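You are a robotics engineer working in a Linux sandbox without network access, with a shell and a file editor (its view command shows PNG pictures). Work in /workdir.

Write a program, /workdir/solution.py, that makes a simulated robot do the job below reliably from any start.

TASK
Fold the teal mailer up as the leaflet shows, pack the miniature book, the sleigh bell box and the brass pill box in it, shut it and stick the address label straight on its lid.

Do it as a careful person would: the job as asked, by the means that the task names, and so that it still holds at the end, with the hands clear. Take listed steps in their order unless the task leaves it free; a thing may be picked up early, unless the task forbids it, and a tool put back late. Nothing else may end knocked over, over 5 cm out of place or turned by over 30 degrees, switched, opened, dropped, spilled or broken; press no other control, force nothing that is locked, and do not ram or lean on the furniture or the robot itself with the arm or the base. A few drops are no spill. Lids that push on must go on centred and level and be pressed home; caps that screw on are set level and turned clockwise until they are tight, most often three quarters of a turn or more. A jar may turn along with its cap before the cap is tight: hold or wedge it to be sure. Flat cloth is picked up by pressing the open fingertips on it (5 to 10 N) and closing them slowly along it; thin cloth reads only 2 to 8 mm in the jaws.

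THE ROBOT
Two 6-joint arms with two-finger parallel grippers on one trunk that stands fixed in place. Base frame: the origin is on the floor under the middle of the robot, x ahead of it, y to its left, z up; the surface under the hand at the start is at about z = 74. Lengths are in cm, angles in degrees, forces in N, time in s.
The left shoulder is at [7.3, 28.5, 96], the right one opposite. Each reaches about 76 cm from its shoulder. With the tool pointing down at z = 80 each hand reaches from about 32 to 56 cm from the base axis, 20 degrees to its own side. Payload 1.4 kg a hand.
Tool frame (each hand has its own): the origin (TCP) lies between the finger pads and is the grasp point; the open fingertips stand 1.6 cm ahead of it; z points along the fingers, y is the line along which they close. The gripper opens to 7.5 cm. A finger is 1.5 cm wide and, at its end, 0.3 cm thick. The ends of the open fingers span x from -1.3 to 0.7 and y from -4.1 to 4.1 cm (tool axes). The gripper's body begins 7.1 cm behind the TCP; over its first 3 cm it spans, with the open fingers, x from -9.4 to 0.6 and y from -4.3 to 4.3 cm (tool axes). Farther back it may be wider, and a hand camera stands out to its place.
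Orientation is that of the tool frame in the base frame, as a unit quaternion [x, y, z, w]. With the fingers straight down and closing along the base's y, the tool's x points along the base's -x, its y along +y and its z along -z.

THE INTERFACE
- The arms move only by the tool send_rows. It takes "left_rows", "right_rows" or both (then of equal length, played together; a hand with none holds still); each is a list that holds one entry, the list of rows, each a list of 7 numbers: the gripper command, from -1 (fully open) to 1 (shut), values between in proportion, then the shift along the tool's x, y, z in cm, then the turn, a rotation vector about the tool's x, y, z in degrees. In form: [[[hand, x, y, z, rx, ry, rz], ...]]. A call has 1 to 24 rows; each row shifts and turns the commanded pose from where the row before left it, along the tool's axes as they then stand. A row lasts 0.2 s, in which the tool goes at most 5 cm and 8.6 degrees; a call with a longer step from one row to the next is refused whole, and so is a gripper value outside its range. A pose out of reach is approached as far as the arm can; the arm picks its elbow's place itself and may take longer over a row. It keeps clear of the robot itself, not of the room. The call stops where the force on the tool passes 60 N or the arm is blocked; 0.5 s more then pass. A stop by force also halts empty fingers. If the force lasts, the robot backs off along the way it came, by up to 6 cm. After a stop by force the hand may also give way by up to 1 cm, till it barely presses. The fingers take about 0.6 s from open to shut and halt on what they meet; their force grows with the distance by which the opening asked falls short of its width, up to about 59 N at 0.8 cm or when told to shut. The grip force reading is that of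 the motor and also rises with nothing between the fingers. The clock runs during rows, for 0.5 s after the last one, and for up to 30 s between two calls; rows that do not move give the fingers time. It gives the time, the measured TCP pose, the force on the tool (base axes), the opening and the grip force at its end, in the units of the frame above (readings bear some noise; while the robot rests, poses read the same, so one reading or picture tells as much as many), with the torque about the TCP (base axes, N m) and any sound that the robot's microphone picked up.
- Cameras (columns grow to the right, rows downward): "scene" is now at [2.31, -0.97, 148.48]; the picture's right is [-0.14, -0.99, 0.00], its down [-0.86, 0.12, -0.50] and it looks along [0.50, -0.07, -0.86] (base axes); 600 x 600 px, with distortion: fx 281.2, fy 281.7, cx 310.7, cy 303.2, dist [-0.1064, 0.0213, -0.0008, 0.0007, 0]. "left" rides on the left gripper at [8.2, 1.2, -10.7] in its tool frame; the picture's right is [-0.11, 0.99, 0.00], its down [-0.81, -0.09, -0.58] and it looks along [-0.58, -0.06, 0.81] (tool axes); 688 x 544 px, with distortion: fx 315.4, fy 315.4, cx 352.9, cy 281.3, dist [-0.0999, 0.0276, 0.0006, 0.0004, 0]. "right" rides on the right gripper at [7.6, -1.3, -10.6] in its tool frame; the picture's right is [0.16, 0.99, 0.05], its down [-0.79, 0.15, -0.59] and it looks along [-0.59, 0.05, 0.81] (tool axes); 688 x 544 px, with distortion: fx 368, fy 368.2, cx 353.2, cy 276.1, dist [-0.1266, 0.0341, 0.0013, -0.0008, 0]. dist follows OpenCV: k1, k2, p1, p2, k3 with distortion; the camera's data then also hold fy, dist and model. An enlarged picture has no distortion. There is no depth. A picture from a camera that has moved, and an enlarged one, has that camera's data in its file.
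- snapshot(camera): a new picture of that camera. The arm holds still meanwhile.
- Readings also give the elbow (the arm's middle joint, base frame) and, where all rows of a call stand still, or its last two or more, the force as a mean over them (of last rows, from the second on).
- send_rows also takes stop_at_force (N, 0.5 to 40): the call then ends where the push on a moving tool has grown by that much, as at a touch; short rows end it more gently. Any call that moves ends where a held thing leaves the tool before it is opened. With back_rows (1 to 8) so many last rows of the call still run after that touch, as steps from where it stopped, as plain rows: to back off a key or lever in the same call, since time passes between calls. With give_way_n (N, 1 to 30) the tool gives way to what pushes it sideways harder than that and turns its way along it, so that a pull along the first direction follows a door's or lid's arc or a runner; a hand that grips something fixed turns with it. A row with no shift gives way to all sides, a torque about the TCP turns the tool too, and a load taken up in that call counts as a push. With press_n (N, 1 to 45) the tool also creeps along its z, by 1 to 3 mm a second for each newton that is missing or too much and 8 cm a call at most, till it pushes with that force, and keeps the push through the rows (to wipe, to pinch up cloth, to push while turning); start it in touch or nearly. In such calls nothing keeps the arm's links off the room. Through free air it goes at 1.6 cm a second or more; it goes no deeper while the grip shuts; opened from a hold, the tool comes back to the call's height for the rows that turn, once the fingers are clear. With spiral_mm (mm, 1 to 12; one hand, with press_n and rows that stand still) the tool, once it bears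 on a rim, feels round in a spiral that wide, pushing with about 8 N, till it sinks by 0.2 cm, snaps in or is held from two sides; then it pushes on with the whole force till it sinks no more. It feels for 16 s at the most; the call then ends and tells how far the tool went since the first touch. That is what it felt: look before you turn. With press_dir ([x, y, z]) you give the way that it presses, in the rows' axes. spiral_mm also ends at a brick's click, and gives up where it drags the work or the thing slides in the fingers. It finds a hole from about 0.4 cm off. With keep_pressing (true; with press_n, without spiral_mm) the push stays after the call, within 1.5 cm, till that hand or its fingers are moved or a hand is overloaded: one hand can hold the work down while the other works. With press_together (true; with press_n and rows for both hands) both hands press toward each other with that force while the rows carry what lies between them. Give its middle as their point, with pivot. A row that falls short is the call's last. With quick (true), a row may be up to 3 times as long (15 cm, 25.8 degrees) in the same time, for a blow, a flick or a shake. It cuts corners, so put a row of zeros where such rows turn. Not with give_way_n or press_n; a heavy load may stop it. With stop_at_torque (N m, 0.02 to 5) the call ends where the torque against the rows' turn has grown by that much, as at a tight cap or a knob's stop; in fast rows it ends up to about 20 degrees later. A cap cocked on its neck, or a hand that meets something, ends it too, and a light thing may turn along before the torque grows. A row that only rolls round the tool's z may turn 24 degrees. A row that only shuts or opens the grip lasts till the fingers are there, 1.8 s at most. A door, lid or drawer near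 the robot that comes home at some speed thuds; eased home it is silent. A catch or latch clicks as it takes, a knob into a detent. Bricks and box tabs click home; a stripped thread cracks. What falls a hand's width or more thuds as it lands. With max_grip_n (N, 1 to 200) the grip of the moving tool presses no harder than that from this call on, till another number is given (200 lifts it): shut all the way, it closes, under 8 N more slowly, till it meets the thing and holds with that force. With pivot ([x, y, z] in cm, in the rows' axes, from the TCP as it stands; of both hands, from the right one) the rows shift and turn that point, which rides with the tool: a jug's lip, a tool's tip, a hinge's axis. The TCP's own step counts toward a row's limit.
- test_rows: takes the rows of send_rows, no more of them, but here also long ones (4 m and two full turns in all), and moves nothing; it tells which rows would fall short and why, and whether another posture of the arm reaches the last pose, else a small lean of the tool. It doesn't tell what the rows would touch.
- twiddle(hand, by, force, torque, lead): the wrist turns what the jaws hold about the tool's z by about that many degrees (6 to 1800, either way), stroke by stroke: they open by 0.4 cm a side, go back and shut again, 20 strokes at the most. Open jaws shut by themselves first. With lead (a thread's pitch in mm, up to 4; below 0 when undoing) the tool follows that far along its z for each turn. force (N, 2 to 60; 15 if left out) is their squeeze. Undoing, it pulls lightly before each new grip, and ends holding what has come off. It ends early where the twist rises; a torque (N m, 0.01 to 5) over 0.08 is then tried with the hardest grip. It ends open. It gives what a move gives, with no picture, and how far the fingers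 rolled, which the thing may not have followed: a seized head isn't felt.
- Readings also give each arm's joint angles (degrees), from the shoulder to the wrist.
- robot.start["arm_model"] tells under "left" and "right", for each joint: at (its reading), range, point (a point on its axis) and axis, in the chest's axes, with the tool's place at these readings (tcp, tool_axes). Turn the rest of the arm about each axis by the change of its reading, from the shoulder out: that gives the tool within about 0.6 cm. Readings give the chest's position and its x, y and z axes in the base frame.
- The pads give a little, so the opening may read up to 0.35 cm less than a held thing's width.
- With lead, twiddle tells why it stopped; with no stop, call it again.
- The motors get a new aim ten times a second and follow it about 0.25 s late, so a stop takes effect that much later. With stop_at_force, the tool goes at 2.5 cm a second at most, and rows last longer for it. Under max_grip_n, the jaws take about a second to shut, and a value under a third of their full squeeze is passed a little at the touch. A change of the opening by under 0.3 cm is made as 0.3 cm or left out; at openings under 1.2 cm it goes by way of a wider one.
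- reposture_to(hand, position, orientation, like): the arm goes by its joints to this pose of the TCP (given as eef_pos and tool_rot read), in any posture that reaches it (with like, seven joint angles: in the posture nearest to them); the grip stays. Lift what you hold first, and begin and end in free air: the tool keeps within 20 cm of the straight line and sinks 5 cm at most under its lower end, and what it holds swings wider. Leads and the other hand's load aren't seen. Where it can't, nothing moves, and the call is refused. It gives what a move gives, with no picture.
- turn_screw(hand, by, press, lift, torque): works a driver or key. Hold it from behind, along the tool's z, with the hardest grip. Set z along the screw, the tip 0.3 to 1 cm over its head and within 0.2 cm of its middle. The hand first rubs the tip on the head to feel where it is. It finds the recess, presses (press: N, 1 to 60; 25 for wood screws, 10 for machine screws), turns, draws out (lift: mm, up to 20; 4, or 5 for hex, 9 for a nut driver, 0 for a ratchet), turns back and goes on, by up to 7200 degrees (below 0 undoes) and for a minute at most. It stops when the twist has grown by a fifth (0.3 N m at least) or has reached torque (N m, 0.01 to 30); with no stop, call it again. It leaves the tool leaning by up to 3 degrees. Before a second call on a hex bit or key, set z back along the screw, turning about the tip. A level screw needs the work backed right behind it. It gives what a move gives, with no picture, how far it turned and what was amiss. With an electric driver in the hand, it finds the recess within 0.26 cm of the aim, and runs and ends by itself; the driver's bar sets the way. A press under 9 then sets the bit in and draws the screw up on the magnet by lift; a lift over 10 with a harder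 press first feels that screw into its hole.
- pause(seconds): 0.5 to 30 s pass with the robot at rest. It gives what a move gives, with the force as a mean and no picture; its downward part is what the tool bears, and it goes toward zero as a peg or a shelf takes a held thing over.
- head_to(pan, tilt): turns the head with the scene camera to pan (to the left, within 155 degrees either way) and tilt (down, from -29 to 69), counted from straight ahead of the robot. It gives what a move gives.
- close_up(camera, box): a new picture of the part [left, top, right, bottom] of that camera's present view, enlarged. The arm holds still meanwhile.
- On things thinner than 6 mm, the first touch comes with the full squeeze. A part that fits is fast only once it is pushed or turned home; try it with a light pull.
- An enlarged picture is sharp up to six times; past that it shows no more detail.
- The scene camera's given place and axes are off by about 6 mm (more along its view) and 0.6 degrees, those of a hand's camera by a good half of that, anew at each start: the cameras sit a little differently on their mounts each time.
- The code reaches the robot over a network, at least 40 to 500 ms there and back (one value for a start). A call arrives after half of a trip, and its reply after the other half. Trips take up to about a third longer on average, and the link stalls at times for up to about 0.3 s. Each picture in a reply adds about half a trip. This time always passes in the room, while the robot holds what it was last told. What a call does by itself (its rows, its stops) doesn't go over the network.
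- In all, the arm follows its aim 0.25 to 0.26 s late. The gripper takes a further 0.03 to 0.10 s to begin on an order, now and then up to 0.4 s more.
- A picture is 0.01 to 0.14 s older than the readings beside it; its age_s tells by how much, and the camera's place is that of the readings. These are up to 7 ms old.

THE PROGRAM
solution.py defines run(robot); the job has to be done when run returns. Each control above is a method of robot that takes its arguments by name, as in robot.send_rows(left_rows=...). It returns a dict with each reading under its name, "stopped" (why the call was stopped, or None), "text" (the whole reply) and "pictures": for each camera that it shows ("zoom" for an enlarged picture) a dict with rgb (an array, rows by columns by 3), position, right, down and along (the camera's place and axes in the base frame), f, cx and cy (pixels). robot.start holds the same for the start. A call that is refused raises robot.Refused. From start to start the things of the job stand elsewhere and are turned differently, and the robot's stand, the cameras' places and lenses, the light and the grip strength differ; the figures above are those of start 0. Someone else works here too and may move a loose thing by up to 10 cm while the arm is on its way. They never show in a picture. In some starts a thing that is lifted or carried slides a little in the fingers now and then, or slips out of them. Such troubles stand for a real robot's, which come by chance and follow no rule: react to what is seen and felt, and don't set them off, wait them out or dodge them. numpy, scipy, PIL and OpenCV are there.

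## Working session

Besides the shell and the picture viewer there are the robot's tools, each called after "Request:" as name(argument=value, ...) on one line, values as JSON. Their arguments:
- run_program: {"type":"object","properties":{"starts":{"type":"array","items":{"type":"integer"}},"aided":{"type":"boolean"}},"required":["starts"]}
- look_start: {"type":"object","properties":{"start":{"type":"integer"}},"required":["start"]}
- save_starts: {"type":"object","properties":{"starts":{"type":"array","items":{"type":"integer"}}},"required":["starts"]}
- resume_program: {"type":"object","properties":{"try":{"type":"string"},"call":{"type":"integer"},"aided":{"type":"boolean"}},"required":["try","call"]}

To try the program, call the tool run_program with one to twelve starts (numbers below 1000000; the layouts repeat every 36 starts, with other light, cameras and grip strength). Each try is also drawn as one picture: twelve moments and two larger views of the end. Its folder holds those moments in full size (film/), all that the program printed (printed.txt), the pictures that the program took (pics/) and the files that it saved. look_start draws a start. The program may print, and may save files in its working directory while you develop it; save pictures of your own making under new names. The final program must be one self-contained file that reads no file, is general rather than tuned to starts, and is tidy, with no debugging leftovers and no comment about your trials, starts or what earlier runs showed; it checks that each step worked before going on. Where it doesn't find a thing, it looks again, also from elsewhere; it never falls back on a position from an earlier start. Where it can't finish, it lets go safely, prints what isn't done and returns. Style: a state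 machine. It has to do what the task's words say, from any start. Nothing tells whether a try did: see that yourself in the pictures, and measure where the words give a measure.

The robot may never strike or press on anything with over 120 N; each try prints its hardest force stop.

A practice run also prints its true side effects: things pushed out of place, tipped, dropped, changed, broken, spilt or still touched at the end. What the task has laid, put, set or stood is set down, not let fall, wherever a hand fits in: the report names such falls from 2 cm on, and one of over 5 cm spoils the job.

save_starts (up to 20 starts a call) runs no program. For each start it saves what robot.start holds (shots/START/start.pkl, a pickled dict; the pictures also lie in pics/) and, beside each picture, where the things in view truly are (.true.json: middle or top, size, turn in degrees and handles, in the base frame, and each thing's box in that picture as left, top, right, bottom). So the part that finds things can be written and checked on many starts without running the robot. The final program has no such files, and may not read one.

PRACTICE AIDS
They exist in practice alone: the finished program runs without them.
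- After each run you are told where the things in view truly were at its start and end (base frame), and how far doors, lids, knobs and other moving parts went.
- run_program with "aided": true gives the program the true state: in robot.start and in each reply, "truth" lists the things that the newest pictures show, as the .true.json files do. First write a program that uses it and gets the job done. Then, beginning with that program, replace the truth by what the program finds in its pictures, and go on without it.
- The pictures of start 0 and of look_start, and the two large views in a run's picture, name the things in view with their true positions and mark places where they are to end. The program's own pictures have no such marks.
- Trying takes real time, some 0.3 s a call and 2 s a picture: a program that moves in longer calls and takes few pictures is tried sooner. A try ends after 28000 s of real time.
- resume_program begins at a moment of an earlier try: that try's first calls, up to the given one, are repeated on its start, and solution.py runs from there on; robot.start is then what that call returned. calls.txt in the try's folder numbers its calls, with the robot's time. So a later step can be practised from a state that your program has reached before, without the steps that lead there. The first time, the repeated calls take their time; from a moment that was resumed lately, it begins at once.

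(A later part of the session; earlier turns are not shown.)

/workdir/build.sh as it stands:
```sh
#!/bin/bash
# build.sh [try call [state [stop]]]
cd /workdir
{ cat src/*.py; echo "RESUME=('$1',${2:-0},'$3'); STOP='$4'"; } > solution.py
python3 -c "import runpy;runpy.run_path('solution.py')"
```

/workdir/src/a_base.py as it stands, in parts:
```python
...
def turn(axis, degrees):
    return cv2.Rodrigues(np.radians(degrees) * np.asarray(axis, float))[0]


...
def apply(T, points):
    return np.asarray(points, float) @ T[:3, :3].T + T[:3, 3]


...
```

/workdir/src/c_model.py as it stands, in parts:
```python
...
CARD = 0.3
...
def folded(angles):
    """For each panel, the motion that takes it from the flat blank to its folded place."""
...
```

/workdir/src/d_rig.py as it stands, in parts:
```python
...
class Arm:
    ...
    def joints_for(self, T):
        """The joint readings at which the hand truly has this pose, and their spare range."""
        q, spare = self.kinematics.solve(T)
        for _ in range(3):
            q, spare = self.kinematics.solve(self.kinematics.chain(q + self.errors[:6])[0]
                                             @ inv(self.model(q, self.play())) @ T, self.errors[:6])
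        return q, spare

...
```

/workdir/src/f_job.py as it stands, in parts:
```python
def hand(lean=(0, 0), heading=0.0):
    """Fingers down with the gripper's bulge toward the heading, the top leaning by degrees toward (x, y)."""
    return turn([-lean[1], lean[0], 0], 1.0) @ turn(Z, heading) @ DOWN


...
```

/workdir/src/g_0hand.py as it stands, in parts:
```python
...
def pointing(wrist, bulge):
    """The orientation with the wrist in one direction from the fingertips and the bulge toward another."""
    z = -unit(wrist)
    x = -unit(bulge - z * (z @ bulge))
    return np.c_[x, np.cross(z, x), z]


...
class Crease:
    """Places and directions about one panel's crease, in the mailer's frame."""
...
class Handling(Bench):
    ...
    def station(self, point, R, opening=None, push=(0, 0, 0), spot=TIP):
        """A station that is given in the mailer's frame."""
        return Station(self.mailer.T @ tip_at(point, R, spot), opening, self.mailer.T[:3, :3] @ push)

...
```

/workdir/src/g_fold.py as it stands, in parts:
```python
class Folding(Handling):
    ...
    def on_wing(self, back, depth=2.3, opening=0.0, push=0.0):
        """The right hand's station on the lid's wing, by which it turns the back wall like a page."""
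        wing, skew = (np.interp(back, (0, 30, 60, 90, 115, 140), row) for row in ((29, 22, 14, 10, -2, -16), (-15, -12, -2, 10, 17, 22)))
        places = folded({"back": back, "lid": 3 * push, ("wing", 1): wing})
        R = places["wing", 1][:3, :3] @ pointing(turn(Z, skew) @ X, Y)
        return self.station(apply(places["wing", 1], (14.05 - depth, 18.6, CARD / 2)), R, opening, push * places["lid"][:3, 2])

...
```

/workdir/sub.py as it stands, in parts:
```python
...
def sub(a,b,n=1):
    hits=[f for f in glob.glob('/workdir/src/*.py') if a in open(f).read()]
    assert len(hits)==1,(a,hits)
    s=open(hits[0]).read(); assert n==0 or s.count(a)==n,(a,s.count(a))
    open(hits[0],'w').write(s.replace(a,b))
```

```bash
cd /workdir && cat src/g_fold.py src/h_pack.py
```

```text
class Folding(Handling):
    """The steps that turn the blank into an open box."""

    def raise_front(self):
        arm, crease, R = self.rig.right, Crease("front", {}, 2.5), hand((20, -16), 180)

        def on(a, radius, push=0.0):
            return self.station(crease.at(a, radius, -0.3 * (a > 5)), R, 0.0, push * crease.out(max(a + 90, 135)))

        self.look({"front": (0, 100)})
        self.pin(self.rig.left, (1, 4.5), hand((-40, -3), 75))
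        if self.mailer.angles["front"] < 14:
            self.pry(arm, crease, 6.24, lambda lean: hand((15, -6 - lean), 180), 10, 32)
        else:
            self.swing({arm: on(25, 9.0)})
        self.work(arm, [on(15, 8.5), on(1, 7.2), on(1, 6.3)], 4)
        self.work(arm, [on(12, 5.9, 4), on(22, 5.7, 6), *(on(a, 5.4, 6.5) for a in (35, 50, 70)),
                        *(on(a, 5.2, 5 + self.attempt) for a in (90, 105, 120, 130, 141))], 3)
        self.peek('over', arm)
        self.rig.wait(15)
        self.work(arm, [on(a, 5.0) for a in range(140, 59, -20)] + [backed(on(60, 5.0), 5)], 6)
        self.withdraw(1, -1)
        self.look({"front": (0, 110)})
        return self.mailer.angles["front"] > 68

    def lift_wing(self):
        """Bends the lid's right wing up a little, so that the fingers can take hold of it."""
        arm, wing = self.rig.right, ("wing", 1)
        self.look({"back": (0, 100), wing: (-10, 60)})
        if self.mailer.angles["back"] < 10:
            self.pin(self.rig.left, (-5, 17), hand((-25, -28), 75))
            self.pry(arm, Crease(wing, {}, 18.6), 5.33, lambda lean: hand((8 + lean, -15), 90), 7, 45)
            self.rig.move({arm: [pose(p=4 * Z) @ arm.aim]})
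            self.withdraw(-1)
            self.look({wing: (0, 60)}, arms=[arm])
        return max(self.mailer.angles["back"] + 5, self.mailer.angles[wing]) > 15

    def on_wing(self, back, depth=2.3, opening=0.0, push=0.0):
        """The right hand's station on the lid's wing, by which it turns the back wall like a page."""
        wing, skew = (np.interp(back, (0, 30, 60, 90, 115, 140), row) for row in ((29, 22, 14, 10, -2, -16), (-15, -12, -2, 10, 17, 22)))
        places = folded({"back": back, "lid": 3 * push, ("wing", 1): wing})
        R = places["wing", 1][:3, :3] @ pointing(turn(Z, skew) @ X, Y)
        return self.station(apply(places["wing", 1], (14.05 - depth, 18.6, CARD / 2)), R, opening, push * places["lid"][:3, 2])

    def raise_back(self):
        arm, back = self.rig.right, max(self.mailer.angles["back"], 0)
        R = turn(X, back) @ turn(Y, -np.interp(back, (0, 60), (30, 12))) @ pointing(turn(Z, np.interp(back, (20, 90), (-15, 10))) @ X, Y)
        edge = Crease(("wing", 1), self.mailer.angles, 18.1).at(self.mailer.angles["wing", 1], 5.33, -0.55 - 0.8 * (back > 10))

        def near(depth, opening):
            return self.station(edge + depth * R[:, 2], R, opening, spot=fingertip(R, turn(X, back) @ -Z, opening))

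        self.pin(self.rig.left, (-4, -1), hand((-25, -22), 85))
        self.swing({arm: near(-3, 3.0)})
        self.work(arm, [near(-1, 3.0), near(2.2, 3.0)], 3)
        self.rig.move({arm: [near(2.2, 1.2), *[self.on_wing(back)] * 6]}, 2, max_grip_n=18)
        self.peek('pinched', arm)
        if arm.opening < 0.1:
            raise Trouble("the fingers miss the lid's wing")
        self.work(arm, [self.on_wing(max(angle, back), push=2.6) for angle in (8, 20, 30, 45, 60, 78)], 5)
        self.peek(78, arm)
        self.work(arm, [self.on_wing(60, push=1), self.on_wing(max(42, back))], 5)
        self.mailer.angles.update({"back": max(42, back), ("wing", 1): 19})
        self.withdraw(-1)
        self.pin(self.rig.left, (-21.8, 0), hand((-22, 0), 0), OPEN, 30)
        self.work(arm, [self.on_wing(max(angle, back), push=2.3) for angle in (55, 70, 85, 100, 115, 128, 139)], 5)
        self.peek(139, arm)
        self.rig.wait(12)
        self.work(arm, [self.on_wing(angle) for angle in (130, 115, 100, 85)], 6)
        self.rig.move({arm: [self.on_wing(85, opening=2.5)] * 4 + [self.on_wing(85, -3, 2.5)]}, 6, max_grip_n=200)
        self.mailer.angles["back"] = 78
        self.withdraw(1, -1)
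        self.look({"front": (50, 110), "back": (0, 110), ("wing", 1): (-20, 40)}, 3)
        return self.mailer.angles["back"] > 64

    def push_ear(self, ear, over):
        """Swings an ear to an angle, holds it there and lets it spring back."""
        (kind, s), arm, start = ear, self.arms[ear[1]], self.mailer.angles[ear]
        front = kind == "front ear"
        crease = Crease(ear, self.mailer.angles, -7.0 if front else 7.0)
        leans = ((40, -12, 98), (55, -8, 120)) if front else ((42, 5, 93), (50, -33, 53))

        def on(angle, gap=0.0, force=0.0, radius=4.3):
            R = sided(s, *(np.interp(angle, (0, 160), pair) for pair in zip(*leans)))
            return self.station(crease.at(angle, radius, -0.6 - gap), R, 0.0, force * crease.out(angle + 90))

        self.swing({arm: raised(on(start, 1.0, radius=8), 3)})
        self.work(arm, [on(start, 1.0), on(start)], 6)
        self.work(arm, [on(angle, force=1.5) for angle in np.linspace(start + 12, over, 8)], 4)
        self.rig.wait(5)
        self.work(arm, [on(angle) for angle in np.linspace(over - 15, 70, 4)] + [backed(on(70), 7)], 7)

    def fold_ears(self, s):
        ears = {("front ear", s): 152, ("back ear", s): 162}
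        self.pin(self.arms[-s], (-2.5 * s, -1), sided(-s, 0, -25), 5.0)
        for ear, over in ears.items():
            if self.mailer.angles[ear] < 80:
                self.push_ear(ear, over)
                self.mailer.angles[ear] = 92
        self.withdraw(s, -s)
        self.look({"front": (50, 100), "back": (50, 100), **dict.fromkeys(ears, (0, 130))})
        return all(self.mailer.angles[ear] >= 80 for ear in ears)

    def behind_flap(self, s, angle, radius=10.3, force=0.0):
        """The shut fingertips' station on a circle about a side flap's lowest crease."""
        crease, R = Crease(("outer", s), {}, -0.3), sided(s, np.interp(angle, (20, 110), (38, 20)), -22)
        return self.station(crease.at(angle, radius), R, 0.0, force * crease.out(angle + 90))

    def look_at_side(self, s):
        self.look({("outer", s): (0, 92), ("top", s): (0, 100), ("inner", s): (0, 110)})

    def lift_flap(self, s):
        """Pries up a side flap's outer half and gets the fingertips under it, while the other hand pins."""
        arm, on, angles = self.arms[s], partial(self.behind_flap, s), self.mailer.angles
        if 2 * angles["outer", s] + angles["top", s] + angles["inner", s] < 20:
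            self.pry(arm, Crease(("top", s), {}, 0), 6.67, lambda lean: sided(s, 10 + lean, -2), 5, 55)
        else:
            self.swing({arm: on(20, 16.5)})
        self.work(arm, [on(15, 15.5), on(2, 14.2), on(2.5, 11.8), on(10, 10.5, 1.5)], 5)
        self.work(arm, [on(angle, force=1.5) for angle in (20, 35, 50)], 4)

    def press_ears(self, s):
        """Stands the front and back walls upright by pressing down on the two ears of one side."""
        arm, ears = self.arms[s], [("front ear", s), ("back ear", s)]
        start = {name: self.mailer.angles[name] for name in ("front", "back")}

        def spots(share, along):
            places = folded({**self.mailer.angles, **{name: a + share * (87 - a) for name, a in start.items()}})
            x, y = np.array([12.42, 11.76]) + along * np.array([2.48, -1.36])
            return [apply(places[ear], (s * x, way * y, CARD / 2)) for ear, way in zip(ears, (-1, 1))]

        along = next(t for t in np.arange(0.3, 1, 0.02) if np.linalg.norm(np.subtract(*spots(0, t))) < 7.6)

        def on(share, lift=0.0, force=0.0):
            near, far = spots(share, along)
            R = sided(s, 18, 0, 180)
            R = turn(np.cross(Y, unit(far - near)), 57.3) @ R
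            return self.station((near + far) / 2 + (lift - 0.025 * force) * Z, R, np.linalg.norm(far - near) - 0.25, -force * Z)

        self.swing({arm: on(0, 7)})
        self.rig.move({arm: [on(0, 1.0)]})
        self.rig.move({arm: [on(0), *(on(share, 0, 9 + 5 * share) for share in np.linspace(0, 1, 8))]}, 2)
        self.peek('pressed', arm)
        self.look({"front": (60, 100), "back": (60, 100)}, arms=self.arms.values())
        if not all(80 < self.mailer.angles[name] < 95 for name in start):
            raise Trouble("the front and back walls do not stand upright")

    def roll_side(self, s):
        """Stands a side wall up and rolls its inner half over the ears, while the other hand holds the mailer."""
        arm = self.arms[s]

        def rolling(angle, lean, gap=9.0, force=2.5):
            top = min(angle * 0.6, 90)
            roll = Crease(("inner", s), {("outer", s): 89, ("top", s): top}, -0.3)
            point, R = roll.at(angle - top, np.interp(angle, (120, 160), (4.6, 5.0)), -0.15), sided(s, lean, -25)
            opening = min(OPEN, (HALF_LONG + CARD / 2 + gap - s * point[0]) / math.cos(math.radians(lean)))
            return self.station(point, R, opening, force * roll.out(angle - top + 90) * [angle < 90, 1, 1], fingertip(R, -s * X, opening))

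        def gathering(angle, force=0.0):
            crease, R = Crease(("outer", s), {}, -0.3), sided(s, np.interp(angle, (40, 89), (45, 18)), -25)
            return self.station(crease.at(angle, 5.0, -0.2), R, OPEN, force * crease.out(angle + 90), fingertip(R, s * X, OPEN))

        def pinching(opening, lean, down=0.0):
            R = sided(s, -lean, -25)
            return self.station((9.0 * s, -0.3, 2.2), R, opening, 0.1 * lean * s * X - down * Z, fingertip(R, -s * X, max(opening, 1.2)))

        if self.curled(s):
            start = self.mailer.angles["outer", s]
            self.swing({arm: raised(gathering(start - 25), 7)})
            self.work(arm, [gathering(start - 25), gathering(start - 5)], 6)
            self.work(arm, [gathering(angle, 2.5) for angle in np.linspace(start + 5, 89, 4)], 3)
        else:
            self.work(arm, [self.behind_flap(s, angle, force=force) for angle, force in ((60, 0), (80, 0.7), (95, 1), (108, 1.2))], 4)
            self.work(arm, [rolling(62, 15, force=1.5)], 1.5)
            self.work(arm, [rolling(75, 14), rolling(95, 12)], 3)
        self.peek('rolling', arm)
        self.work(arm, [rolling(105, 10, 0), rolling(120, 7, 0), rolling(135, 4, 0.1), rolling(150, 1, 0.2),
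                        *[rolling(162, 0, 0.3, 1.5)] * 3], 2)
        for force in (24, 36, 50):
            self.rig.move({arm: [pinching(0.0, 3)] * 8}, 1, max_grip_n=force)
            self.peek('squeezed', arm)
            if arm.opening < 1.3:
                break
        else:
            raise Trouble("a side wall does not roll over")
        self.mailer.angles.update({"front": 89, "back": 90, ("outer", s): 90, ("top", s): 90, ("inner", s): 90,
                                   ("front ear", s): 90, ("back ear", s): 90})
        self.withdraw(-s)
        self.rig.move({arm: [pinching(0.0, 6, 7)] * 6 + [pinching(0.0, 9, 7)] * 6}, 2)
        self.rig.move({arm: [pinching(1.4, 9, 7)] * 3}, 2)
        self.rig.move({arm: [pinching(1.7, 9, 4)] * 2 + [pinching(2.2, 8), self.on_wall(s, 5.0, 2.0), self.on_wall(s, 5.0, 9)]}, 5, max_grip_n=200)
        self.withdraw(s)

    def curled(self, s):
        return self.mailer.angles["top", s] + self.mailer.angles["inner", s] > 70

    def first_side(self):
        arm = self.rig.right
        self.look({(ear, s): (70, 120) for ear in ("front ear", "back ear") for s in (-1, 1)})
        self.look_at_side(1)
        if not self.curled(1):
            self.pin(self.rig.left, (-2, -0.5), sided(-1, 20, -25))
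            self.lift_flap(1)
            self.work(arm, [self.behind_flap(1, angle, force=1.5) for angle in (65, 80, 95)], 4)
            self.work(arm, [self.behind_flap(1, angle) for angle in (80, 60, 40)], 8)
            self.withdraw(-1)
        self.look({"front": (50, 100), "back": (50, 100), ("outer", 1): (0, 90), ("top", 1): (0, 100)})
        self.press_ears(-1)
        self.roll_side(1)
        return self.seat(1)

    def second_side(self):
        self.look_at_side(-1)
        self.pin(self.rig.right, (4, -0.5), sided(1, 7, -23))
        if not self.curled(-1):
            self.lift_flap(-1)
        self.roll_side(-1)
        return self.seat(-1)

    def seat(self, s):
        """Presses a rolled wall down so that its tabs go through the floor; tells whether they hold."""
        def top(along, z, force=0):
            return self.station((s * 9.25, along, z), sided(s, -3, -20, 180), 0.0, -force * Z)

        self.look()
        self.swing({self.arms[s]: top(-0.3, 12)})
        self.rig.move({self.arms[s]: [top(-0.3, 7.4)]})
        self.rig.move({self.arms[s]: [top(-0.3, 6.5, 10)] * 3 + [top(-0.3, 6.1, 22)] * 5}, 2)
        self.rig.move({self.arms[s]: [top(-0.3, 6.7), top(-0.3, 11)]})
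        self.withdraw(s)
        self.look_at_side(s)
        log('clicks', self.rig.clicks)
        angles = self.mailer.angles
        if self.rig.clicks < 2 and (angles["outer", s] < 82 or angles["top", s] + angles["inner", s] < 170):
            return False
        angles.update({("outer", s): 90, ("top", s): 93, ("inner", s): 86})
        return True

    def on_wall(self, s, opening, height=3.0):
        """A hand's station astride the finished wall of its side."""
        return self.station((s * EAR_X, -0.3, height), sided(s, 0, -25), opening)

    def slide_box(self, ideal, room):
        """Takes the box by its right wall and slides it, facing the robot, to where it has room."""
        arm, goal = self.rig.right, self.best_place(pose(turn(Z, -90), (*ideal, self.table)), room, range(-9, 10, 3))
        log('goal', goal[:2, 3], rotvec(goal)[2])
        self.look()
        if np.divide(apart(self.mailer.T, goal), (1.5, 4)).max() > 1:
            self.swing({arm: self.on_wall(1, 5.0, 11)})
            self.rig.move({arm: [self.on_wall(1, 5.0)]}, 6)
            self.rig.move({arm: [self.on_wall(1, 0.0)] * 8}, max_grip_n=22)
            self.mailer.T = goal
            self.rig.move({arm: [self.on_wall(1, 0.0)] * 4}, 5)
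            self.rig.move({arm: [self.on_wall(1, 5.0)] * 5 + [self.on_wall(1, 5.0, 11)]}, max_grip_n=200)
            self.withdraw(1)
            self.look()
        return np.divide(apart(self.mailer.T, goal), (2.5, 7)).max() < 1


IN_VIEW = np.array([2.0, 0.0, 8.0])
PADS = TIP - 0.8 * Z


class Packing(Folding):
    """Packs the things in a row: the pill box in the middle, the others on either side of it."""

    pill_radius = 2.3

    def spot(self, thing):
        """Where the head sees a thing's top, in the box or on the table."""
        top = pose(p=(0, 0, thing.high + 0.5))
        for pan, tilt, middle in ((0, 62, -30), (-15, 55, -35), (0, 62, 10)):
            found = (find_thing(self.overview(), thing, self.mailer.T @ top, 10, 0.15)
                     or find_thing(self.rig.picture(), thing, pose(p=(44, middle, self.table)) @ top, 34, 0.25))
            if found:
                log('at', thing.name, apply(inv(self.mailer.T), found[0][:3, 3])[:2])
                return found[0]
            self.turn_head(pan, tilt)
        raise Trouble(f"the {thing.name} is not to be seen")

    def inspect(self, thing, top):
        """A thing's pose and width as the right hand's camera sees it from above."""
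        arm = self.rig.right
        obstacles, sight = self.obstacles(arm), unit(IN_VIEW - arm.camera_at)
        for _ in range(3):
            views = [within_reach(arm, top @ tip_at(0, turn(Z, heading) @ hand((20, 0)), IN_VIEW), IN_VIEW, 10)
                     for heading in (0, 180, 30, 210, -30, 150, 60, 240, -60, 120, 90, -90)]
            view = max(views, key=lambda T: min(arm.room(T, obstacles), 3) - round(10 * T[2, :3] @ sight, 1))
            self.swing({arm: Station(view, OPEN)})
            self.rig.wait()
            found = find_thing(self.rig.picture(arm), thing, top, 15, 0.08)
            if not found:
                break
            log(thing.name, found[0][:2, 3], rotvec(found[0])[2], found[1], true_of(thing.name))
            if apart(top, found[0])[0] < 3:
                return found
            top = found[0]
        raise Trouble(f"the {thing.name} does not show in the hand's camera")

    def pick(self, thing, top):
        """Grips a thing across its width and lifts it; gives the lean of the hand that holds it."""
        arm, row = self.rig.right, None
        if thing is PILL_BOX:
            row = self.mailer.T[:3, 1] if self.boxed(top) else (self.spot(BOOK) - self.spot(BELL_BOX))[:3, 3]
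        top, width = self.inspect(thing, top)
        if thing is PILL_BOX:
            top, width = pose(pointing(Z, row) @ DOWN, top[:3, 3]), 5.0
        obstacles = self.obstacles(arm)

        def grasp(heading, lean, tilt, lift=0.0):
            R = top[:3, :3] @ turn(Z, heading) @ turn(X, tilt) @ hand((-lean, 0))
            return tip_at((*top[:2, 3], self.table + 1.4 + lift), R, PADS)

        def merit(option):
            room = min(2.5, *(arm.room(grasp(*option, lift), obstacles) for lift in (0, 4)))
            return room + 0.01 * option[1] - 0.08 * abs(option[2]) - 0.001 * apart(arm.aim, grasp(*option))[1]

        option = max(product((0, 180), (28, 20, 10, 0, -10), (0, -5, 5, -10, 10)), key=merit)
        at = partial(grasp, *option)
        self.swing({arm: Station(at(4), min(width + 1.6, OPEN))})
        self.rig.move({arm: [at(1), Station(at(-0.2), None, -1.5 * Z)]}, 3)
        lift = (arm.pose() - at(0))[2, 3]
        self.peek(f'down {option} {merit(option):.1f} {lift:.2f}', arm)
        if lift < 1.2:
            self.rig.move({arm: [at(lift), *[Station(at(lift + 0.1), 0.0)] * 7]}, max_grip_n=10)
        self.rig.move({arm: [at(4)]}, 4)
        if not 3.3 < arm.opening < width + 1:
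            raise Trouble(f"the {thing.name} is not in the fingers")
        return option[1]

    def stow(self, thing, side, lean):
        """Carries the held thing into the box and sets it on the floor, in the middle or to one side."""
        arm, width = self.rig.right, self.rig.right.opening + 0.1
        depth, back = (0.9, 35) if side else (-1.6, 26)
        droop = 0.55 * thing.long * abs(math.sin(math.radians(back - lean)))
        if not side:
            self.pill_radius = width / 2

        def at(out, lift, tilt=14, opening=None, force=0.0, nearer=0.0):
            point = (side * (self.pill_radius + width / 2 + out), depth - nearer, CARD + 0.9 + 0.04 * tilt * abs(side) + lift)
            return self.station(point, turn(Y, -side * tilt) @ sided(1, 0, -back), opening, -force * Z, PADS)

        if not self.boxed(arm.aim):
            beside = self.station((17, -1, 5.5 + droop), sided(1, 0, -back), spot=PADS)
            self.swing({arm: beside}, 10)
            self.rig.move({arm: [raised(beside, 4)]})
        self.rig.move({arm: [at(0.6, HIGH + 1.5 + droop, nearer=1.0)]})
        self.peek('over', arm)
        if arm.opening < 3:
            raise Trouble(f"the {thing.name} slipped from the fingers")
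        self.rig.move({arm: [at(0.6, 4 + droop), at(0.6, 1 + droop), at(0.6, 0, force=2), at(0, 0, 8, force=1.5)]}, 3)
        self.peek('set', arm)
        self.rig.move({arm: [at(0, 0, 8, width + 0.6)] * 4 + [at(0, 2.5, 8), at(-0.5, HIGH + 1.5, 8, nearer=0.5),
                             at(-0.5, HIGH + 4, 8, nearer=depth + 3)]}, 4, max_grip_n=200)

    def boxed(self, T, across=9.0, depth=6.0):
        return (np.abs(apply(inv(self.mailer.T), T[:3, 3])[:2]) < (across, depth)).all()

    def pack(self, thing, side):
        limits = (7, 4.5) if self.attempt > 2 else (5.9, 2) if side else (1.2, 3.4)
        self.look()
        top = self.spot(thing)
        if not self.boxed(top, *limits):
            self.stow(thing, side, self.pick(thing, top))
            self.withdraw(1)
            self.look()
            top = self.spot(thing)
        return self.boxed(top, *limits)
```

```bash
cd /workdir && cat src/i_lid.py src/j_label.py
```

```text
class Closing(Packing):
    """Folds the lid's wings and tuck flap and shuts the lid with all three inside."""

    def pin_wall(self, s):
        """Holds the box down by the top of a side wall, clear of the lid's wing."""
        if self.arms[s].push[2] >= 0:
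            self.pin(self.arms[s], (9.5 * s, -2, HIGH + CARD), sided(s, 30, -16))

    def fold_wing(self, s):
        arm, wing = self.arms[s], ("wing", s)

        def facing(azimuth):
            return turn(Z, -s * azimuth) @ sided(s, 55, 0, 180)

        def gripping(angle, opening=0.0):
            return self.station(crease.at(angle, 2.6), facing(angle), opening)

        def on(angle, gap=0.0, force=0.0):
            return self.station(crease.at(angle, 4.4, -0.5 - gap), facing(np.interp(angle, (50, 160), (20, 70))), 0.0,
                                force * crease.out(angle + 90))

        self.look({"lid": (-20, 50), wing: (-20, 130)})
        if self.mailer.angles[wing] > 90:
            return True
        crease = Crease(wing, self.mailer.angles, 17.9)
        self.pin_wall(-s)
        if self.mailer.angles[wing] < 40:
            self.swing({arm: backed(gripping(5, 3.0), 7)})
            self.work(arm, [gripping(5, 3.0)], 6)
            self.rig.move({arm: [gripping(5)] * 6}, max_grip_n=30)
            self.work(arm, [gripping(angle) for angle in range(15, 96, 10)], 5)
            self.work(arm, [gripping(70), gripping(60, 2.5), gripping(60, 2.5), backed(gripping(60, 2.5), 6)], 6)
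        else:
            self.swing({arm: backed(on(35, 1), 4)})
        self.work(arm, [backed(on(35, 1), 4), on(35, 1), on(50)], 8)
        self.work(arm, [on(angle, force=np.interp(angle, (60, 160), (0.5, 2.5))) for angle in np.linspace(65, 165, 7)], 4)
        self.peek('over', arm)
        self.rig.wait(3)
        self.work(arm, [on(angle) for angle in (140, 110, 80)] + [backed(on(70), 6)], 7)
        self.mailer.angles[wing] = 95
        self.withdraw(s, -s)
        self.look({"lid": (-20, 50), wing: (0, 130)})
        return self.mailer.angles[wing] > 86

    def fold_tuck(self):
        arm = self.rig.right

        def gripping(lid, tuck, opening=0.0):
            place = folded({**self.mailer.angles, "lid": lid, "tuck": tuck})["tuck"]
            return self.station(apply(place, (3.0, TUCK_Y + 2.8, CARD / 2)),
                                place[:3, :3] @ pointing(turn(Z, -15) @ Y, -X), opening)

        self.look({"lid": (-20, 50), "tuck": (-10, 110)})
        lid, tuck = self.mailer.angles["lid"], self.mailer.angles["tuck"] + 10
        if tuck > 50:
            return True
        self.pin_wall(-1)
        self.swing({arm: backed(gripping(lid, tuck, 4.0), 6)})
        self.work(arm, [gripping(lid, tuck, 4.0)], 6)
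        self.rig.move({arm: [gripping(lid, tuck)] * 7}, max_grip_n=35)
        self.work(arm, [gripping(lid - 0.13 * angle, angle) for angle in np.linspace(tuck + 10, 95, 9)], 5)
        self.peek('bent', arm)
        self.rig.wait(2)
        self.work(arm, [gripping(lid - 7, 75), gripping(lid, 55), *[gripping(lid, 55, 3.0)] * 2, backed(gripping(lid, 55, 3.0), 7)], 6)
        self.mailer.angles["tuck"] = 52
        self.withdraw(1)
        self.look({"lid": (-20, 40), "tuck": (0, 110)})
        return self.mailer.angles["tuck"] > 35

    def lower_lid(self):
        arm, crease = self.rig.right, Crease("lid", self.mailer.angles, -6.0)

        def on(angle, force=0.0):
            return self.station(crease.at(angle, 9.6, -0.15), sided(1, 28, -8), 0.0, force * crease.out(angle + 90), TIP_CORNER * [1, 0, 1])

        start = self.mailer.angles["lid"] - 8
        self.pin_wall(-1)
        self.swing({arm: raised(on(start), 9)})
        self.work(arm, [on(start)], 6)
        self.work(arm, [on(angle, 2.5) for angle in np.linspace(start + 12, 68, 6)], 3)
        self.peek('lowered', arm)
        self.work(arm, [on(50), on(35), raised(on(30), 6)], 6)
        self.mailer.angles["lid"] = 35
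        self.withdraw(1)
        self.look({"lid": (0, 70), "tuck": (20, 100)})
        return self.mailer.angles["lid"] > 22

    def close_lid(self):
        arm = self.rig.right

        def astride(lid, tuck, force=0.0):
            """One fingertip on the tuck flap, the other just over the lid."""
            places = folded({**self.mailer.angles, "lid": lid, "tuck": tuck})
            rear, front = apply(places["lid"], (-4.5, TUCK_Y - 2.2, -0.3)), apply(places["tuck"], (-4.5, TUCK_Y + 3.6, 0))
            slope = math.degrees(math.atan2(rear[2] - front[2], rear[1] - front[1]))
            R, opening = turn(X, max(slope, 0)) @ sided(1, 28, 0, 180), np.linalg.norm(rear - front)
            return self.station(front, R, opening, force * places["tuck"][:3, :3] @ (0, 0.15, 1), fingertip(R, -Y, opening))

        def pressing(lid, lean, opening, force):
            R = turn(X, lean) @ sided(1, 28, 0, 180)
            point = apply(folded({**self.mailer.angles, "lid": lid})["lid"], (-4.5, TUCK_Y - 2.2, 0))
            return self.station(point, R, opening, -force * Z, fingertip(R, Y, opening))

        lid, tuck = self.mailer.angles["lid"], self.mailer.angles["tuck"]
        self.pin_wall(-1)
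        self.swing({arm: raised(astride(lid, tuck), 5)})
        self.work(arm, [raised(astride(lid, tuck), 1)], 5)
        self.work(arm, [astride(lid, tuck), astride(52, tuck + 5, 1.3)], 3)
        self.work(arm, [astride(53, angle, np.interp(angle - tuck, (0, 45), (1.3, 4))) for angle in np.linspace(tuck + 12, 112, 6)], 2)
        self.peek('tucked', arm)
        self.work(arm, [astride(61, 112, 4), astride(71, 108, 3.5)], 2)
        self.peek('entered', arm)
        if (arm.pose() - arm.aim)[2, 3] > 0.9:
            self.work(arm, [astride(53, 108, 2), astride(48, 65), raised(astride(48, 60), 5)], 3)
            self.withdraw(1)
            self.look({"lid": (0, 70), "tuck": (20, 100)})
            return False
        self.work(arm, [pressing(73, 42, 4.0, 2), pressing(76, 30, 4.5, 2.5)], 1.5)
        self.work(arm, [pressing(82, 15, 5, 3), pressing(90, 8, 5, 4), pressing(93, 8, 5, 8)], 2)
        self.peek('shut', arm)
        self.rig.wait(3)
        self.work(arm, [raised(pressing(90, 8, 5, 0), 6)], 5)
        self.mailer.angles.update({"lid": 90, "tuck": 90, ("wing", 1): 92, ("wing", -1): 92})
        self.withdraw(-1)
        return self.is_shut()

    def is_shut(self):
        """Sights along the top of the box from its side: no teal may show above the walls."""
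        arm = self.rig.right
        self.swing({arm: self.station((13.5, -2, 5), sided(1, 45, 0, 180), OPEN)})
        self.rig.wait()
        picture = self.rig.picture(arm)
        spots = apply(self.mailer.T, block((WING_X,), np.linspace(-4, 0, 9), (HIGH + CARD + 0.9,)))
        teal = sample(teal_of(picture), picture.project(spots)[None])[..., 1] > 0.22
        log('teal above', teal.mean(), truth_text())
        self.withdraw(1)
        self.look({} if teal.mean() < 0.3 else {"lid": (20, 84), "tuck": (20, 110)})
        return teal.mean() < 0.3


ON_LID = pose(p=(0, -0.1, HIGH + CARD))


class Labelling(Closing):
    """Peels the label off its feeder by a front corner, lays it on the lid and presses it down."""

    corner, pinch, nip = 3.3, np.eye(3), (-1.9, 0.5)

    def on_label(self, frame, y, z, opening=0.0, push=(0, 0, 0)):
        """The left hand's station with its lower fingertip in line with the label's corner."""
        spot = fingertip(self.pinch, -Z - Y, opening)
        return Station(frame @ tip_at((self.corner, y, z), self.pinch, spot), opening, frame[:3, :3] @ push)

    def plan_pinch(self, places):
        """Chooses how to pinch the label, and the first of the box's places at which the arm can lay it so."""
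        arm, obstacles = self.rig.left, Boxes(self.fixtures.values())

        def merit(option):
            k, side, bend, skew = option
            self.corner, self.pinch = 3.3 * side, turn(X, -bend) @ pointing(turn(Z, skew) @ -Y, side * X)
            stations = [self.on_label(self.label, -6, -1), self.on_label(self.label, -4, 9),
                        self.on_label(places[k] @ ON_LID, 0.5, 8), self.on_label(places[k] @ ON_LID, -4, 1)]
            room = min(2.5, *(arm.room(station.pose, obstacles) for station in stations))
            return room - 0.15 * k - 0.02 * bend - 0.03 * abs(skew)

        best = max(product(range(len(places)), (1, -1), (50, 62, 75, 88), (0, -15, 15, -30, 30)), key=merit)
        log('pinch', best, merit(best) + 1)
        merit(best)
        return places[best[0]]

    def face_label(self):
        """Turns the shut box, if need be, so that the left arm can bring the label onto it."""
        self.look()
        if not self.find_label(self.rig.picture()):
            self.turn_head(*((15, 58), (0, 62))[self.attempt % 2])
            return False
        others = [self.best_place(pose(turn(Z, yaw), (42, 6, self.table)), []) for yaw in (-90, -103, -116, -129)]
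        place = self.plan_pinch([self.mailer.T, *others])
        if place is self.mailer.T:
            return True
        self.drag(place, 7.5 * X, HIGH + CARD, 5)
        return apart(self.mailer.T, place)[1] < 6

    def peel_label(self):
        arm = self.rig.left
        if not self.find_label(self.rig.picture()):
            return False
        obstacles = self.obstacles(arm)
        views = [within_reach(arm, tip_at(self.label[:3, 3] + [1, 2, 6], turn(Z, heading) @ hand((-11, 4))))
                 for heading in (-70, -40, -100, 0, 90)]
        self.swing({arm: Station(max(views, key=lambda T: min(arm.room(T, obstacles), 3)), OPEN)})
        self.rig.wait()
        before = self.rig.picture(arm)
        label, _ = match_label(before, self.label, 3, 0.2, range(-6, 7, 2))
        label, match = match_label(before, label, 0.5, 0.07, np.arange(-1.5, 1.6, 0.5))
        log('label', label[:3, 3], rotvec(label)[2], match)
        if match < 0.25:
            raise Trouble("the label does not show in the hand's camera")
        self.label, at = label, partial(self.on_label, label)
        self.plan_pinch([self.mailer.T])
        self.swing({arm: at(-6, 3, 4.0)})
        self.rig.move({arm: [at(-5, -1.8, 4.0), at(-3.2, -1.8, 4.0), at(-2.4, 0.3, 4.0)]}, 4)
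        self.rig.move({arm: [at(-1.9, 0.4, 1.5), *[at(-1.8, 0.35, 0, 1.5 * self.pinch[:, 2])] * 5]}, 2, max_grip_n=200)
        self.nip = y, z = apply(inv(label) @ arm.pose(), TIP)[1:]
        log('nip', y, z, arm.opening)
        side = np.sign(self.corner)
        for angle, force in ((6, 2), (12, 3), (18, 4), (24, 5), (30, 6), (30, 8)):
            peeled = label @ about(side * LABEL_X / 3 * X, -side * Y, angle)
            self.rig.move({arm: [self.on_label(peeled, y, z, 0, force * Z)] * 2}, 2)
            log('peel', angle, apply(inv(label) @ arm.pose(), TIP), arm.opening, arm.pushing())
            if force > 3 and arm.pushing()[2] < 0.45 * force:
                break
        else:
            raise Trouble("the label does not come off its feeder")
        self.rig.move({arm: [self.on_label(peeled, y - 1, z + 3), at(y - 2, 9)]}, 5)
        spots = apply(label, block((-4, -2, 0, 2, 4), (0, 2, 4), (0,)))
        was, now = (np.median(sample(view.rgb, view.project(spots)[None])) for view in (before, self.rig.picture(arm)))
        log('peeled', was, now, true_of('address label'), true_of('feeder'))
        if now > 0.7 * was:
            raise Trouble("the label is still on its feeder")
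        return True

    def lay_label(self):
        """Sets the hanging label's far edge on the lid, lowers the rest and draws the fingers off its corner."""
        arm, (y, z) = self.rig.left, self.nip
        self.look()
        at = partial(self.on_label, self.mailer.T @ ON_LID)

        def sloped(angle, lift=0.0):
            back, up = polar(4 * LABEL_Y / 3, angle)
            return at(y + 4 * LABEL_Y / 3 - back, z + up + lift)

        slope = math.degrees(math.acos(abs(self.pinch[2, 1])))
        self.rig.move({arm: [sloped(slope, 5)]}, 10)
        self.rig.move({arm: [sloped(slope, 1)]}, 5)
        self.rig.move({arm: [sloped(angle) for angle in np.linspace(slope, 0, 6)]}, 2)
        self.peek('laid', arm)
        log(true_of('address label'))
        self.rig.move({arm: [at(y, z, 2.0)] * 4 + [at(y - 2.5, z + 2, 3.0), at(y - 3, z + 6, 3.0)]}, 2)
        self.withdraw(-1)
        return self.label_on_lid() is not None

    def label_on_lid(self):
        """The label's pose on the lid as the head sees it, or None."""
        self.look(slide=3)
        picture = self.overview()
        label, match = match_sketch(picture, teal_of(picture)[..., 1] < 0.15, [(1.0, LABEL)], self.mailer.T @ ON_LID,
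                                    3.5, 0.1, range(-12, 13))
        log('on lid', apply(inv(self.mailer.T), label[:3, 3]), rotvec(inv(self.mailer.T) @ label)[2], match, true_of('address label'))
        return label if match > 0.35 else None

    def press_label(self):
        arm, label = self.rig.right, self.label_on_lid()
        if label is None:
            return False
        stations = []
        for spot in apply(label, block((-3.3, 0, 3.3), (3.1, 0, -3.1), (0,))):
            up, down = (tip_at(spot + lift * Z, hand((-15, -10))) for lift in (1.5, -0.3))
            stations += [Station(up, 0.0), *[Station(down, 0.0, -4 * Z)] * 3, Station(up, 0.0)]
        self.swing({arm: raised(stations[0], 4)})
        self.rig.move({arm: stations + [raised(stations[-1], 4)]}, 4)
        self.withdraw(1)
        label = self.label_on_lid()
        return label is not None and apart(self.mailer.T, label)[1] < 6 and self.is_shut()
```

```bash
cd /workdir && cat src/k_main.py src/y_try.py src/z_dev.py; cat sub.py mont.py vt.py lay.py
```

```text
# A state's action, which tells whether its check passed, and the state to go back to if not (None: itself).
State = namedtuple("State", "action fallback", defaults=(None,))
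ATTEMPTS = 4


class Job(Labelling):
    """The state machine: each state that passes its check leads to the next one."""

    def states(self):
        return {
            "find the blank": State(self.find_blank),
            "survey the table": State(self.survey),
            "calibrate the left arm": State(partial(self.calibrate, -1)),
            "calibrate the right arm": State(partial(self.calibrate, 1)),
            "lay the blank ready": State(self.lay_ready),
            "raise the front wall": State(self.raise_front),
            "lift the lid's wing": State(self.lift_wing),
            "raise the back wall": State(self.raise_back, "lift the lid's wing"),
            "square the mailer up": State(partial(self.place_blank, 41, 1.2)),
            "fold the right ears in": State(partial(self.fold_ears, 1)),
            "fold the left ears in": State(partial(self.fold_ears, -1)),
            "roll the right side over": State(self.first_side),
            "make room on the left": State(partial(self.slide_box, (41, -2), np.multiply(ROOM_FOR_FLAP, (-1, 1, 1, 1)))),
            "roll the left side over": State(self.second_side),
            "make room for packing": State(partial(self.slide_box, (41, 0), ROOM_FOR_LID)),
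            "pack the pill box": State(partial(self.pack, PILL_BOX, 0)),
            "pack the sleigh bell box": State(partial(self.pack, BELL_BOX, -1)),
            "pack the book": State(partial(self.pack, BOOK, 1)),
            "fold the right wing": State(partial(self.fold_wing, 1)),
            "fold the left wing": State(partial(self.fold_wing, -1)),
            "fold the tuck flap": State(self.fold_tuck),
            "lower the lid": State(self.lower_lid),
            "shut the lid": State(self.close_lid),
            "turn the box to the label": State(self.face_label),
            "peel the label": State(self.peel_label),
            "lay the label on the lid": State(self.lay_label, "peel the label"),
            "press the label down straight": State(self.press_label),
        }

    def let_go(self):
        """Sets down what a hand carries, frees both hands and takes them to rest."""
        for arm in sorted(self.arms.values(), key=lambda arm: -arm.push[2]):
            T, opening = arm.pose(), min(arm.opening + 1.5, OPEN) if 0.02 < arm.opening - arm.grip else None
            if arm.grip == 0 and arm.opening > 3:
                T = pose(p=(self.table + 0.8 - apply(T, TIP)[2]) * Z) @ T
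                with suppress(Trouble):
                    self.rig.move({arm: [T]}, 3, stop_at_force=12)
                T = arm.pose()
            with suppress(Trouble):
                if T[2, 3] < self.table + 24:
                    self.rig.move({arm: [T, *[Station(T, opening)] * 3, pose(p=2 * Z - 6 * T[:3, 2]) @ T]}, 4, max_grip_n=200)
            with suppress(Trouble, self.rig.robot.Refused):
                self.rest(arm)

    def run(self, name=None, stop=None):
        states = self.states()
        names, failures = list(states), dict.fromkeys(states, 0)
        name = name or names[0]
        while name and name != stop:
            self.attempt = failures[name]
            log('STATE', name, self.attempt or '')
            try:
                passed = states[name].action()
            except (Trouble, self.rig.robot.Refused) as trouble:
                log('TROUBLE', [f'{f.name}:{f.lineno}' for f in traceback.extract_tb(trouble.__traceback__)][1:], trouble)
                print(f"Trouble trying to {name}: {trouble}")
                self.let_go()
                passed = False
            failures[name] += not passed
            if failures[name] >= ATTEMPTS:
                self.let_go()
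                print("Not done: " + ", ".join(names[names.index(name):][:1]))
                return
            name = [*names, None][names.index(name) + 1] if passed else states[name].fallback or name
            self.checkpoint(name)


def _peek(self, tag, *arms):
    self.overview()
    if PEEK: [self.rig.picture(arm) for arm in arms]
    self.feel(f'{tag} {truth_text()}', *arms[:1])
def _feel(self, tag, *arms):
    log(tag, *[x for a in arms for x in ('|', apply(inv(self.mailer.T) @ a.pose(), TIP).round(1), (self.mailer.T[:3, :3].T @ a.pushing()).round(1), a.opening)])
def _checkpoint(self, name):
    self.rig.wait(); pickle.dump((name, plain(self)), open(f'ck{Spy.n:03d}.pkl', 'wb'))
def true_of(name): return [(*t['centre'], t['yaw'], t['tilt']) for t in Spy.truth or [] if name in t['name']][-1:]
Job.peek, Job.feel, Job.checkpoint, PEEK = _peek, _feel, _checkpoint, False


import pickle, traceback, time, glob
np.set_printoptions(precision=2, suppress=True, linewidth=220)
LOG = None
def log(*a):
    global LOG
    if LOG is None: LOG = open('log.txt', 'w')
    print(f'[{Spy.n}]', *[round(float(x), 2) if isinstance(x, (float, np.floating)) else x for x in a], file=LOG, flush=True)
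SHORT = {'front wall': 'front', 'back wall': 'back', 'lid': 'lid', 'tuck flap': 'tuck'}
for _w, _s in (('left', -1), ('right', 1)):
    SHORT.update({f'{_w} outer wall': ('outer', _s), f'{_w} wall top': ('top', _s), f'{_w} inner wall': ('inner', _s), f'{_w} front ear': ('front ear', _s), f'{_w} back ear': ('back ear', _s), f'{_w} lid wing': ('wing', _s)})
def nm(n): return n if isinstance(n, str) else {'outer': 'O', 'top': 'T', 'inner': 'I', 'front ear': 'FE', 'back ear': 'BE', 'wing': 'W'}[n[0]] + 'l r'[n[1] + 1]
def fmt(a, least=.9): return ' '.join(f'{nm(n)}={a[n]:.0f}' for n in NAMES if n in a and abs(a[n]) > least)
def truth_text():
    a, m = parse(Spy.truth)
    return fmt({k: v for k, v in a.items() if abs(v - 90) > 6 or k in ('lid', 'tuck') or k[0] == 'wing'}, 2.5) + (f" @{m['centre'][0]},{m['centre'][1]},{m['yaw']:.0f}" + f" tilt{m['tilt']}" * (m['tilt'] > 0) if m else '')
def parse(truth):
    a, m = {}, None
    for t in truth or []:
        if t['name'][12:] in SHORT and t['name'].startswith('teal'): a[SHORT[t['name'][12:]]] = t['now']
        if t['name'] == 'teal mailer': m = t
    return a, m
class Spy:
    n = 0; truth = None; still = False
    def __init__(s, robot): s.r = robot; s.start = robot.start; s.Refused = robot.Refused
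    def __getattr__(s, name):
        def f(**k):
            r = getattr(s.r, name)(**k); Spy.n += 1
            if r['pictures']:
                Spy.truth = (Spy.truth if Spy.still else []) + (r.get('truth') or [])
            Spy.still = bool(r['pictures'])
            extra = [l for l in r['text'].splitlines() if not l.startswith(('left_', 'right_', 'clock', 'chest', 'head pan', 'left joints allow', 'right joints allow'))]
            if extra and not r['pictures']: log('TEXT', extra)
            return r
        return f
_pic = Rig.picture
def _picture(self, arm=None, box=None):
    p = _pic(self, arm, box); tag = f'p{Spy.n:03d}_{arm.name[0] if arm else "s"}'
    cv2.imwrite(tag + '.jpg', p.rgb[..., ::-1], [cv2.IMWRITE_JPEG_QUALITY, 97, cv2.IMWRITE_JPEG_SAMPLING_FACTOR, cv2.IMWRITE_JPEG_SAMPLING_FACTOR_444])
    m = JOB.mailer
    pickle.dump(dict(T=p.T, focal=p.focal, centre=p.centre, dist=p.dist, hidden=cv2.imencode('.png', p.hidden)[1], truth=Spy.truth, M=m and (m.T, dict(m.angles)), hands={a.side: (a.pose(), a.opening) for a in self.arms.values()}), open(tag + '.pk', 'wb'))
    return p
Rig.picture = _picture
def plain(o):
    if type(o).__module__ == Arm.__module__ and not isinstance(o, type): return {'__c': type(o).__name__, **{k: plain(v) for k, v in vars(o).items() if k not in ('robot', 'teal', 'arm', 'arms')}}
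    return o
def unplain(d):
    if isinstance(d, dict) and '__c' in d:
        o = object.__new__(globals()[d['__c']]); vars(o).update({k: unplain(v) for k, v in d.items() if k != '__c'}); return o
    return d
def restore(path, robot):
    state, d = pickle.load(open(path, 'rb')); job = unplain(d)
    job.arms = job.rig.arms = {-1: job.rig.left, 1: job.rig.right}; job.rig.robot = robot; vars(job.rig).setdefault('clicks', 0)
    return state, job
def run(robot):
    global JOB
    robot = Spy(robot)
    if robot.start.get('clock', 1) > 0:
        state, job = restore(f'/workdir/runs/{RESUME[0]}/ck{RESUME[1]:03d}.pkl', robot); Spy.n = RESUME[1]; state = RESUME[2] or state
    else:
        state, job = None, Job(robot)
    JOB = job
    full = lambda n: n and next(k for k in job.states() if n in k)
    try:
        job.run(full(state), full(STOP) or None)
        log('END cpu', time.process_time())
    except Exception:
        log('\n'.join(l for l in traceback.format_exc().splitlines() if l.strip(' ~^'))[-700:])
import glob
def sub(a,b,n=1):
    hits=[f for f in glob.glob('/workdir/src/*.py') if a in open(f).read()]
    assert len(hits)==1,(a,hits)
    s=open(hits[0]).read(); assert n==0 or s.count(a)==n,(a,s.count(a))
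    open(hits[0],'w').write(s.replace(a,b))
import cv2,numpy as np,sys
def mont(ims,cols,out='pics/m.png',h=None):
    ims=[cv2.imread(i) if isinstance(i,str) else i for i in ims]
    if h: ims=[cv2.resize(i,(int(i.shape[1]*h/i.shape[0]),h),interpolation=cv2.INTER_AREA) for i in ims]
    H=max(i.shape[0] for i in ims);W=max(i.shape[1] for i in ims)
    rows=(len(ims)+cols-1)//cols
    M=np.zeros((rows*H,cols*W,3),np.uint8)
    for k,i in enumerate(ims): M[k//cols*H:k//cols*H+i.shape[0],k%cols*W:k%cols*W+i.shape[1]]=i
    cv2.imwrite(out,M)
if __name__=='__main__':
    mont(sys.argv[3:],int(sys.argv[1]),h=int(sys.argv[2]))
import sys,types,pickle,glob,time
S=types.ModuleType('S'); sys.modules['S']=S; exec(compile(open('/workdir/solution.py').read(),'solution.py','exec'),S.__dict__)
from S import *
S.log=print
from mont import mont
def ang(**a): return {n:v for n in NAMES for k,v in a.items() if k in (nm(n),nm(n)[:-1])}
def load(run,n):
    f=glob.glob(f'/workdir/runs/{run}*/p{n:03d}_*.pk')[0]; d=pickle.load(open(f,'rb')); p=object.__new__(Picture)
    vars(p).update(d); p.rgb=cv2.imread(f[:-2]+'jpg')[...,::-1].copy(); p.arm=None if f[-4]=='s' else f[-4]
    p.hidden=cv2.imdecode(d['hidden'],0) if 'hidden' in d else np.zeros(p.rgb.shape[:2],np.uint8)
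    return p
def mailer_of(p):
    m=Mailer(p.M[0].copy()); m.angles.update(p.M[1]); return m
def draw(p,m,scale=1):
    im=cv2.resize(np.where(p.hidden[...,None]>0,p.rgb[...,::-1]//2+np.uint8([60,0,60]),p.rgb[...,::-1]),None,fx=scale,fy=scale).copy()
    for x in visible_rim(p,m.places())[2]: cv2.circle(im,tuple(int(round((v+.5)*scale-.5)) for v in x),1,(0,0,255),-1)
    return im
def show(m,e=None,k=None):
    print(m.T[:3,3],round(rotvec(m.T)[2],1),fmt(m.angles),'' if e is None else ' '.join(f'{nm(n)}:{int(b)}/{int(a)}' for n,a,b in zip(NAMES,e,k) if a))
import json,glob
def things(n):
    d={}
    for f in glob.glob(f'/workdir/shots/{n}/pics/*.true.json'):
        for t in json.load(open(f))['things']: d[t['name']]=t
    return d
```

```bash
cd /workdir && ./build.sh x 0 '' '' && (python3 grid.py wing,back "[(x,y,-90) for x in (37,39,41,43) for y in (-8,4,16)]" > /tmp/a.txt & python3 grid.py front "[(x,y,-90) for x in (37,39,41,43) for y in (-8,4,16)]" > /tmp/b.txt; wait; cat /tmp/a.txt /tmp/b.txt)
```

```text
wing (37, 16, -90) X1126 r[32 86 14 63 1 31] 
wing (39, 4, -90) X1131 r[22 80 18 66 -2 22] 
wing (39, 16, -90) X1126 r[31 86 14 63 1 30] 
wing (41, 4, -90) X1126 r[19 86 14 64 -3 19] 
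wing (41, 16, -90) X1126 r[30 86 14 63 0 30] 
wing (43, -8, -90) X1126 r[ 6 85 14 65 -6 7] 
wing (43, 4, -90) X1126 r[18 86 14 63 -3 19] 
wing (43, 16, -90) X1126 r[29 86 14 63 0 29] 
back (37, -8, -90) X1284 r[ -12  15 149  18 -66 -154] joint=0.1(r:1278)
back (39, -8, -90) X1284 r[ -11  18 145  17 -66 -152] joint=0.4(r:1278)
back (41, -8, -90) X1284 r[ -10  20 141  17 -66 -150] joint=0.6(r:1278)
back (43, -8, -90) X1284 r[ -9  23 137  17 -66 -148] joint=0.9(r:1278)
front (37, -8, -90) chest=0.1(Rmotor:1234)
front (37, 4, -90) chest=0.1(Rmotor:1234)
front (37, 16, -90) chest=0.1(Rmotor:1234)
```

```bash
cd /workdir && python3 - <<'E'
from sub import sub
sub('Crease(wing, {}, 18.6), 5.33, lambda lean: hand((8 + lean, -15), 90)','Crease(wing, {}, 18.3), 5.33, lambda lean: turn(Y, 8 + lean) @ hand((0, -28), 90)')
sub('''    def on_wing(self, back, depth=2.3, opening=0.0, push=0.0):
        """The right hand's station on the lid's wing, by which it turns the back wall like a page."""
        wing, skew = (np.interp(back, (0, 30, 60, 90, 115, 140), row) for row in ((29, 22, 14, 10, -2, -16), (-15, -12, -2, 10, 17, 22)))
        places = folded({"back": back, "lid": 3 * push, ("wing", 1): wing})
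        R = places["wing", 1][:3, :3] @ pointing(turn(Z, skew) @ X, Y)
        return self.station(apply(places["wing", 1], (14.05 - depth, 18.6, CARD / 2)), R, opening, push * places["lid"][:3, 2])
''','''    def on_wing(self, back, depth=2.3, opening=0.0, push=0.0):
        """The right hand's station on the lid's wing, by which it turns the back wall like a page."""
        wing, skew = (np.interp(back, (0, 30, 60, 90, 115, 140), row) for row in ((29, 22, 14, 10, -2, -16), (-15, -12, -2, 10, 17, 22)))
        places = folded({"back": back, "lid": 3 * push, ("wing", 1): wing})
        R = places["wing", 1][:3, :3] @ pointing(turn(Z, skew) @ X, Y)
        point, push = apply(places["wing", 1], (14.05 - depth, 18.6, CARD / 2)), push * places["lid"][:3, 2]
        return max((self.station(point, turn(Z, -swerve) @ R, opening, push) for swerve in range(0, 25, 3)),
                   key=lambda station: min(self.rig.right.joints_for(station.pose)[1], 8))
''')
E
./build.sh x 0 '' '' && (python3 grid.py wing "[(x,y,w) for x in (39,43) for y in (-8,16) for w in (-78,-90,-102)]" > /tmp/a.txt & python3 grid.py back  "[(x,y,w) for x in (39,43) for y in (-8,16) for w in (-78,-90,-102)]" > /tmp/b.txt; wait; cat /tmp/a.txt /tmp/b.txt)
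```

```text
wing (39, 16, -78) X1126 r[34 87 14 50 4 23] 
wing (39, 16, -90) X1131 r[35 83 14 56 10 35] 
wing (43, -8, -102) X1095 l[-29 87 14 44 15 -7] 
wing (43, 16, -78) X1126 r[32 87 14 50 3 21] 
wing (43, 16, -90) X1126 r[31 87 14 51 8 31] 
wing (43, 16, -102) joint=1.5(r:1131)
back (39, -8, -78) X1275 r[ -4 91 14 72 -61 -6] 
back (39, 16, -78) X1275 r[ 22 95 14 32 -51 38] 
back (39, 16, -102) X1091 l[ 17 36 86 70 19 120] 
back (43, -8, -78) X1275 r[ -4 91 14 72 -61 -5] 
back (43, 16, -78) X1275 r[ 21 94 14 33 -52 37] table=-0.2(Rcam:1274)
back (43, 16, -102) X1091 l[ 15 45 71 75 19 119] 
```

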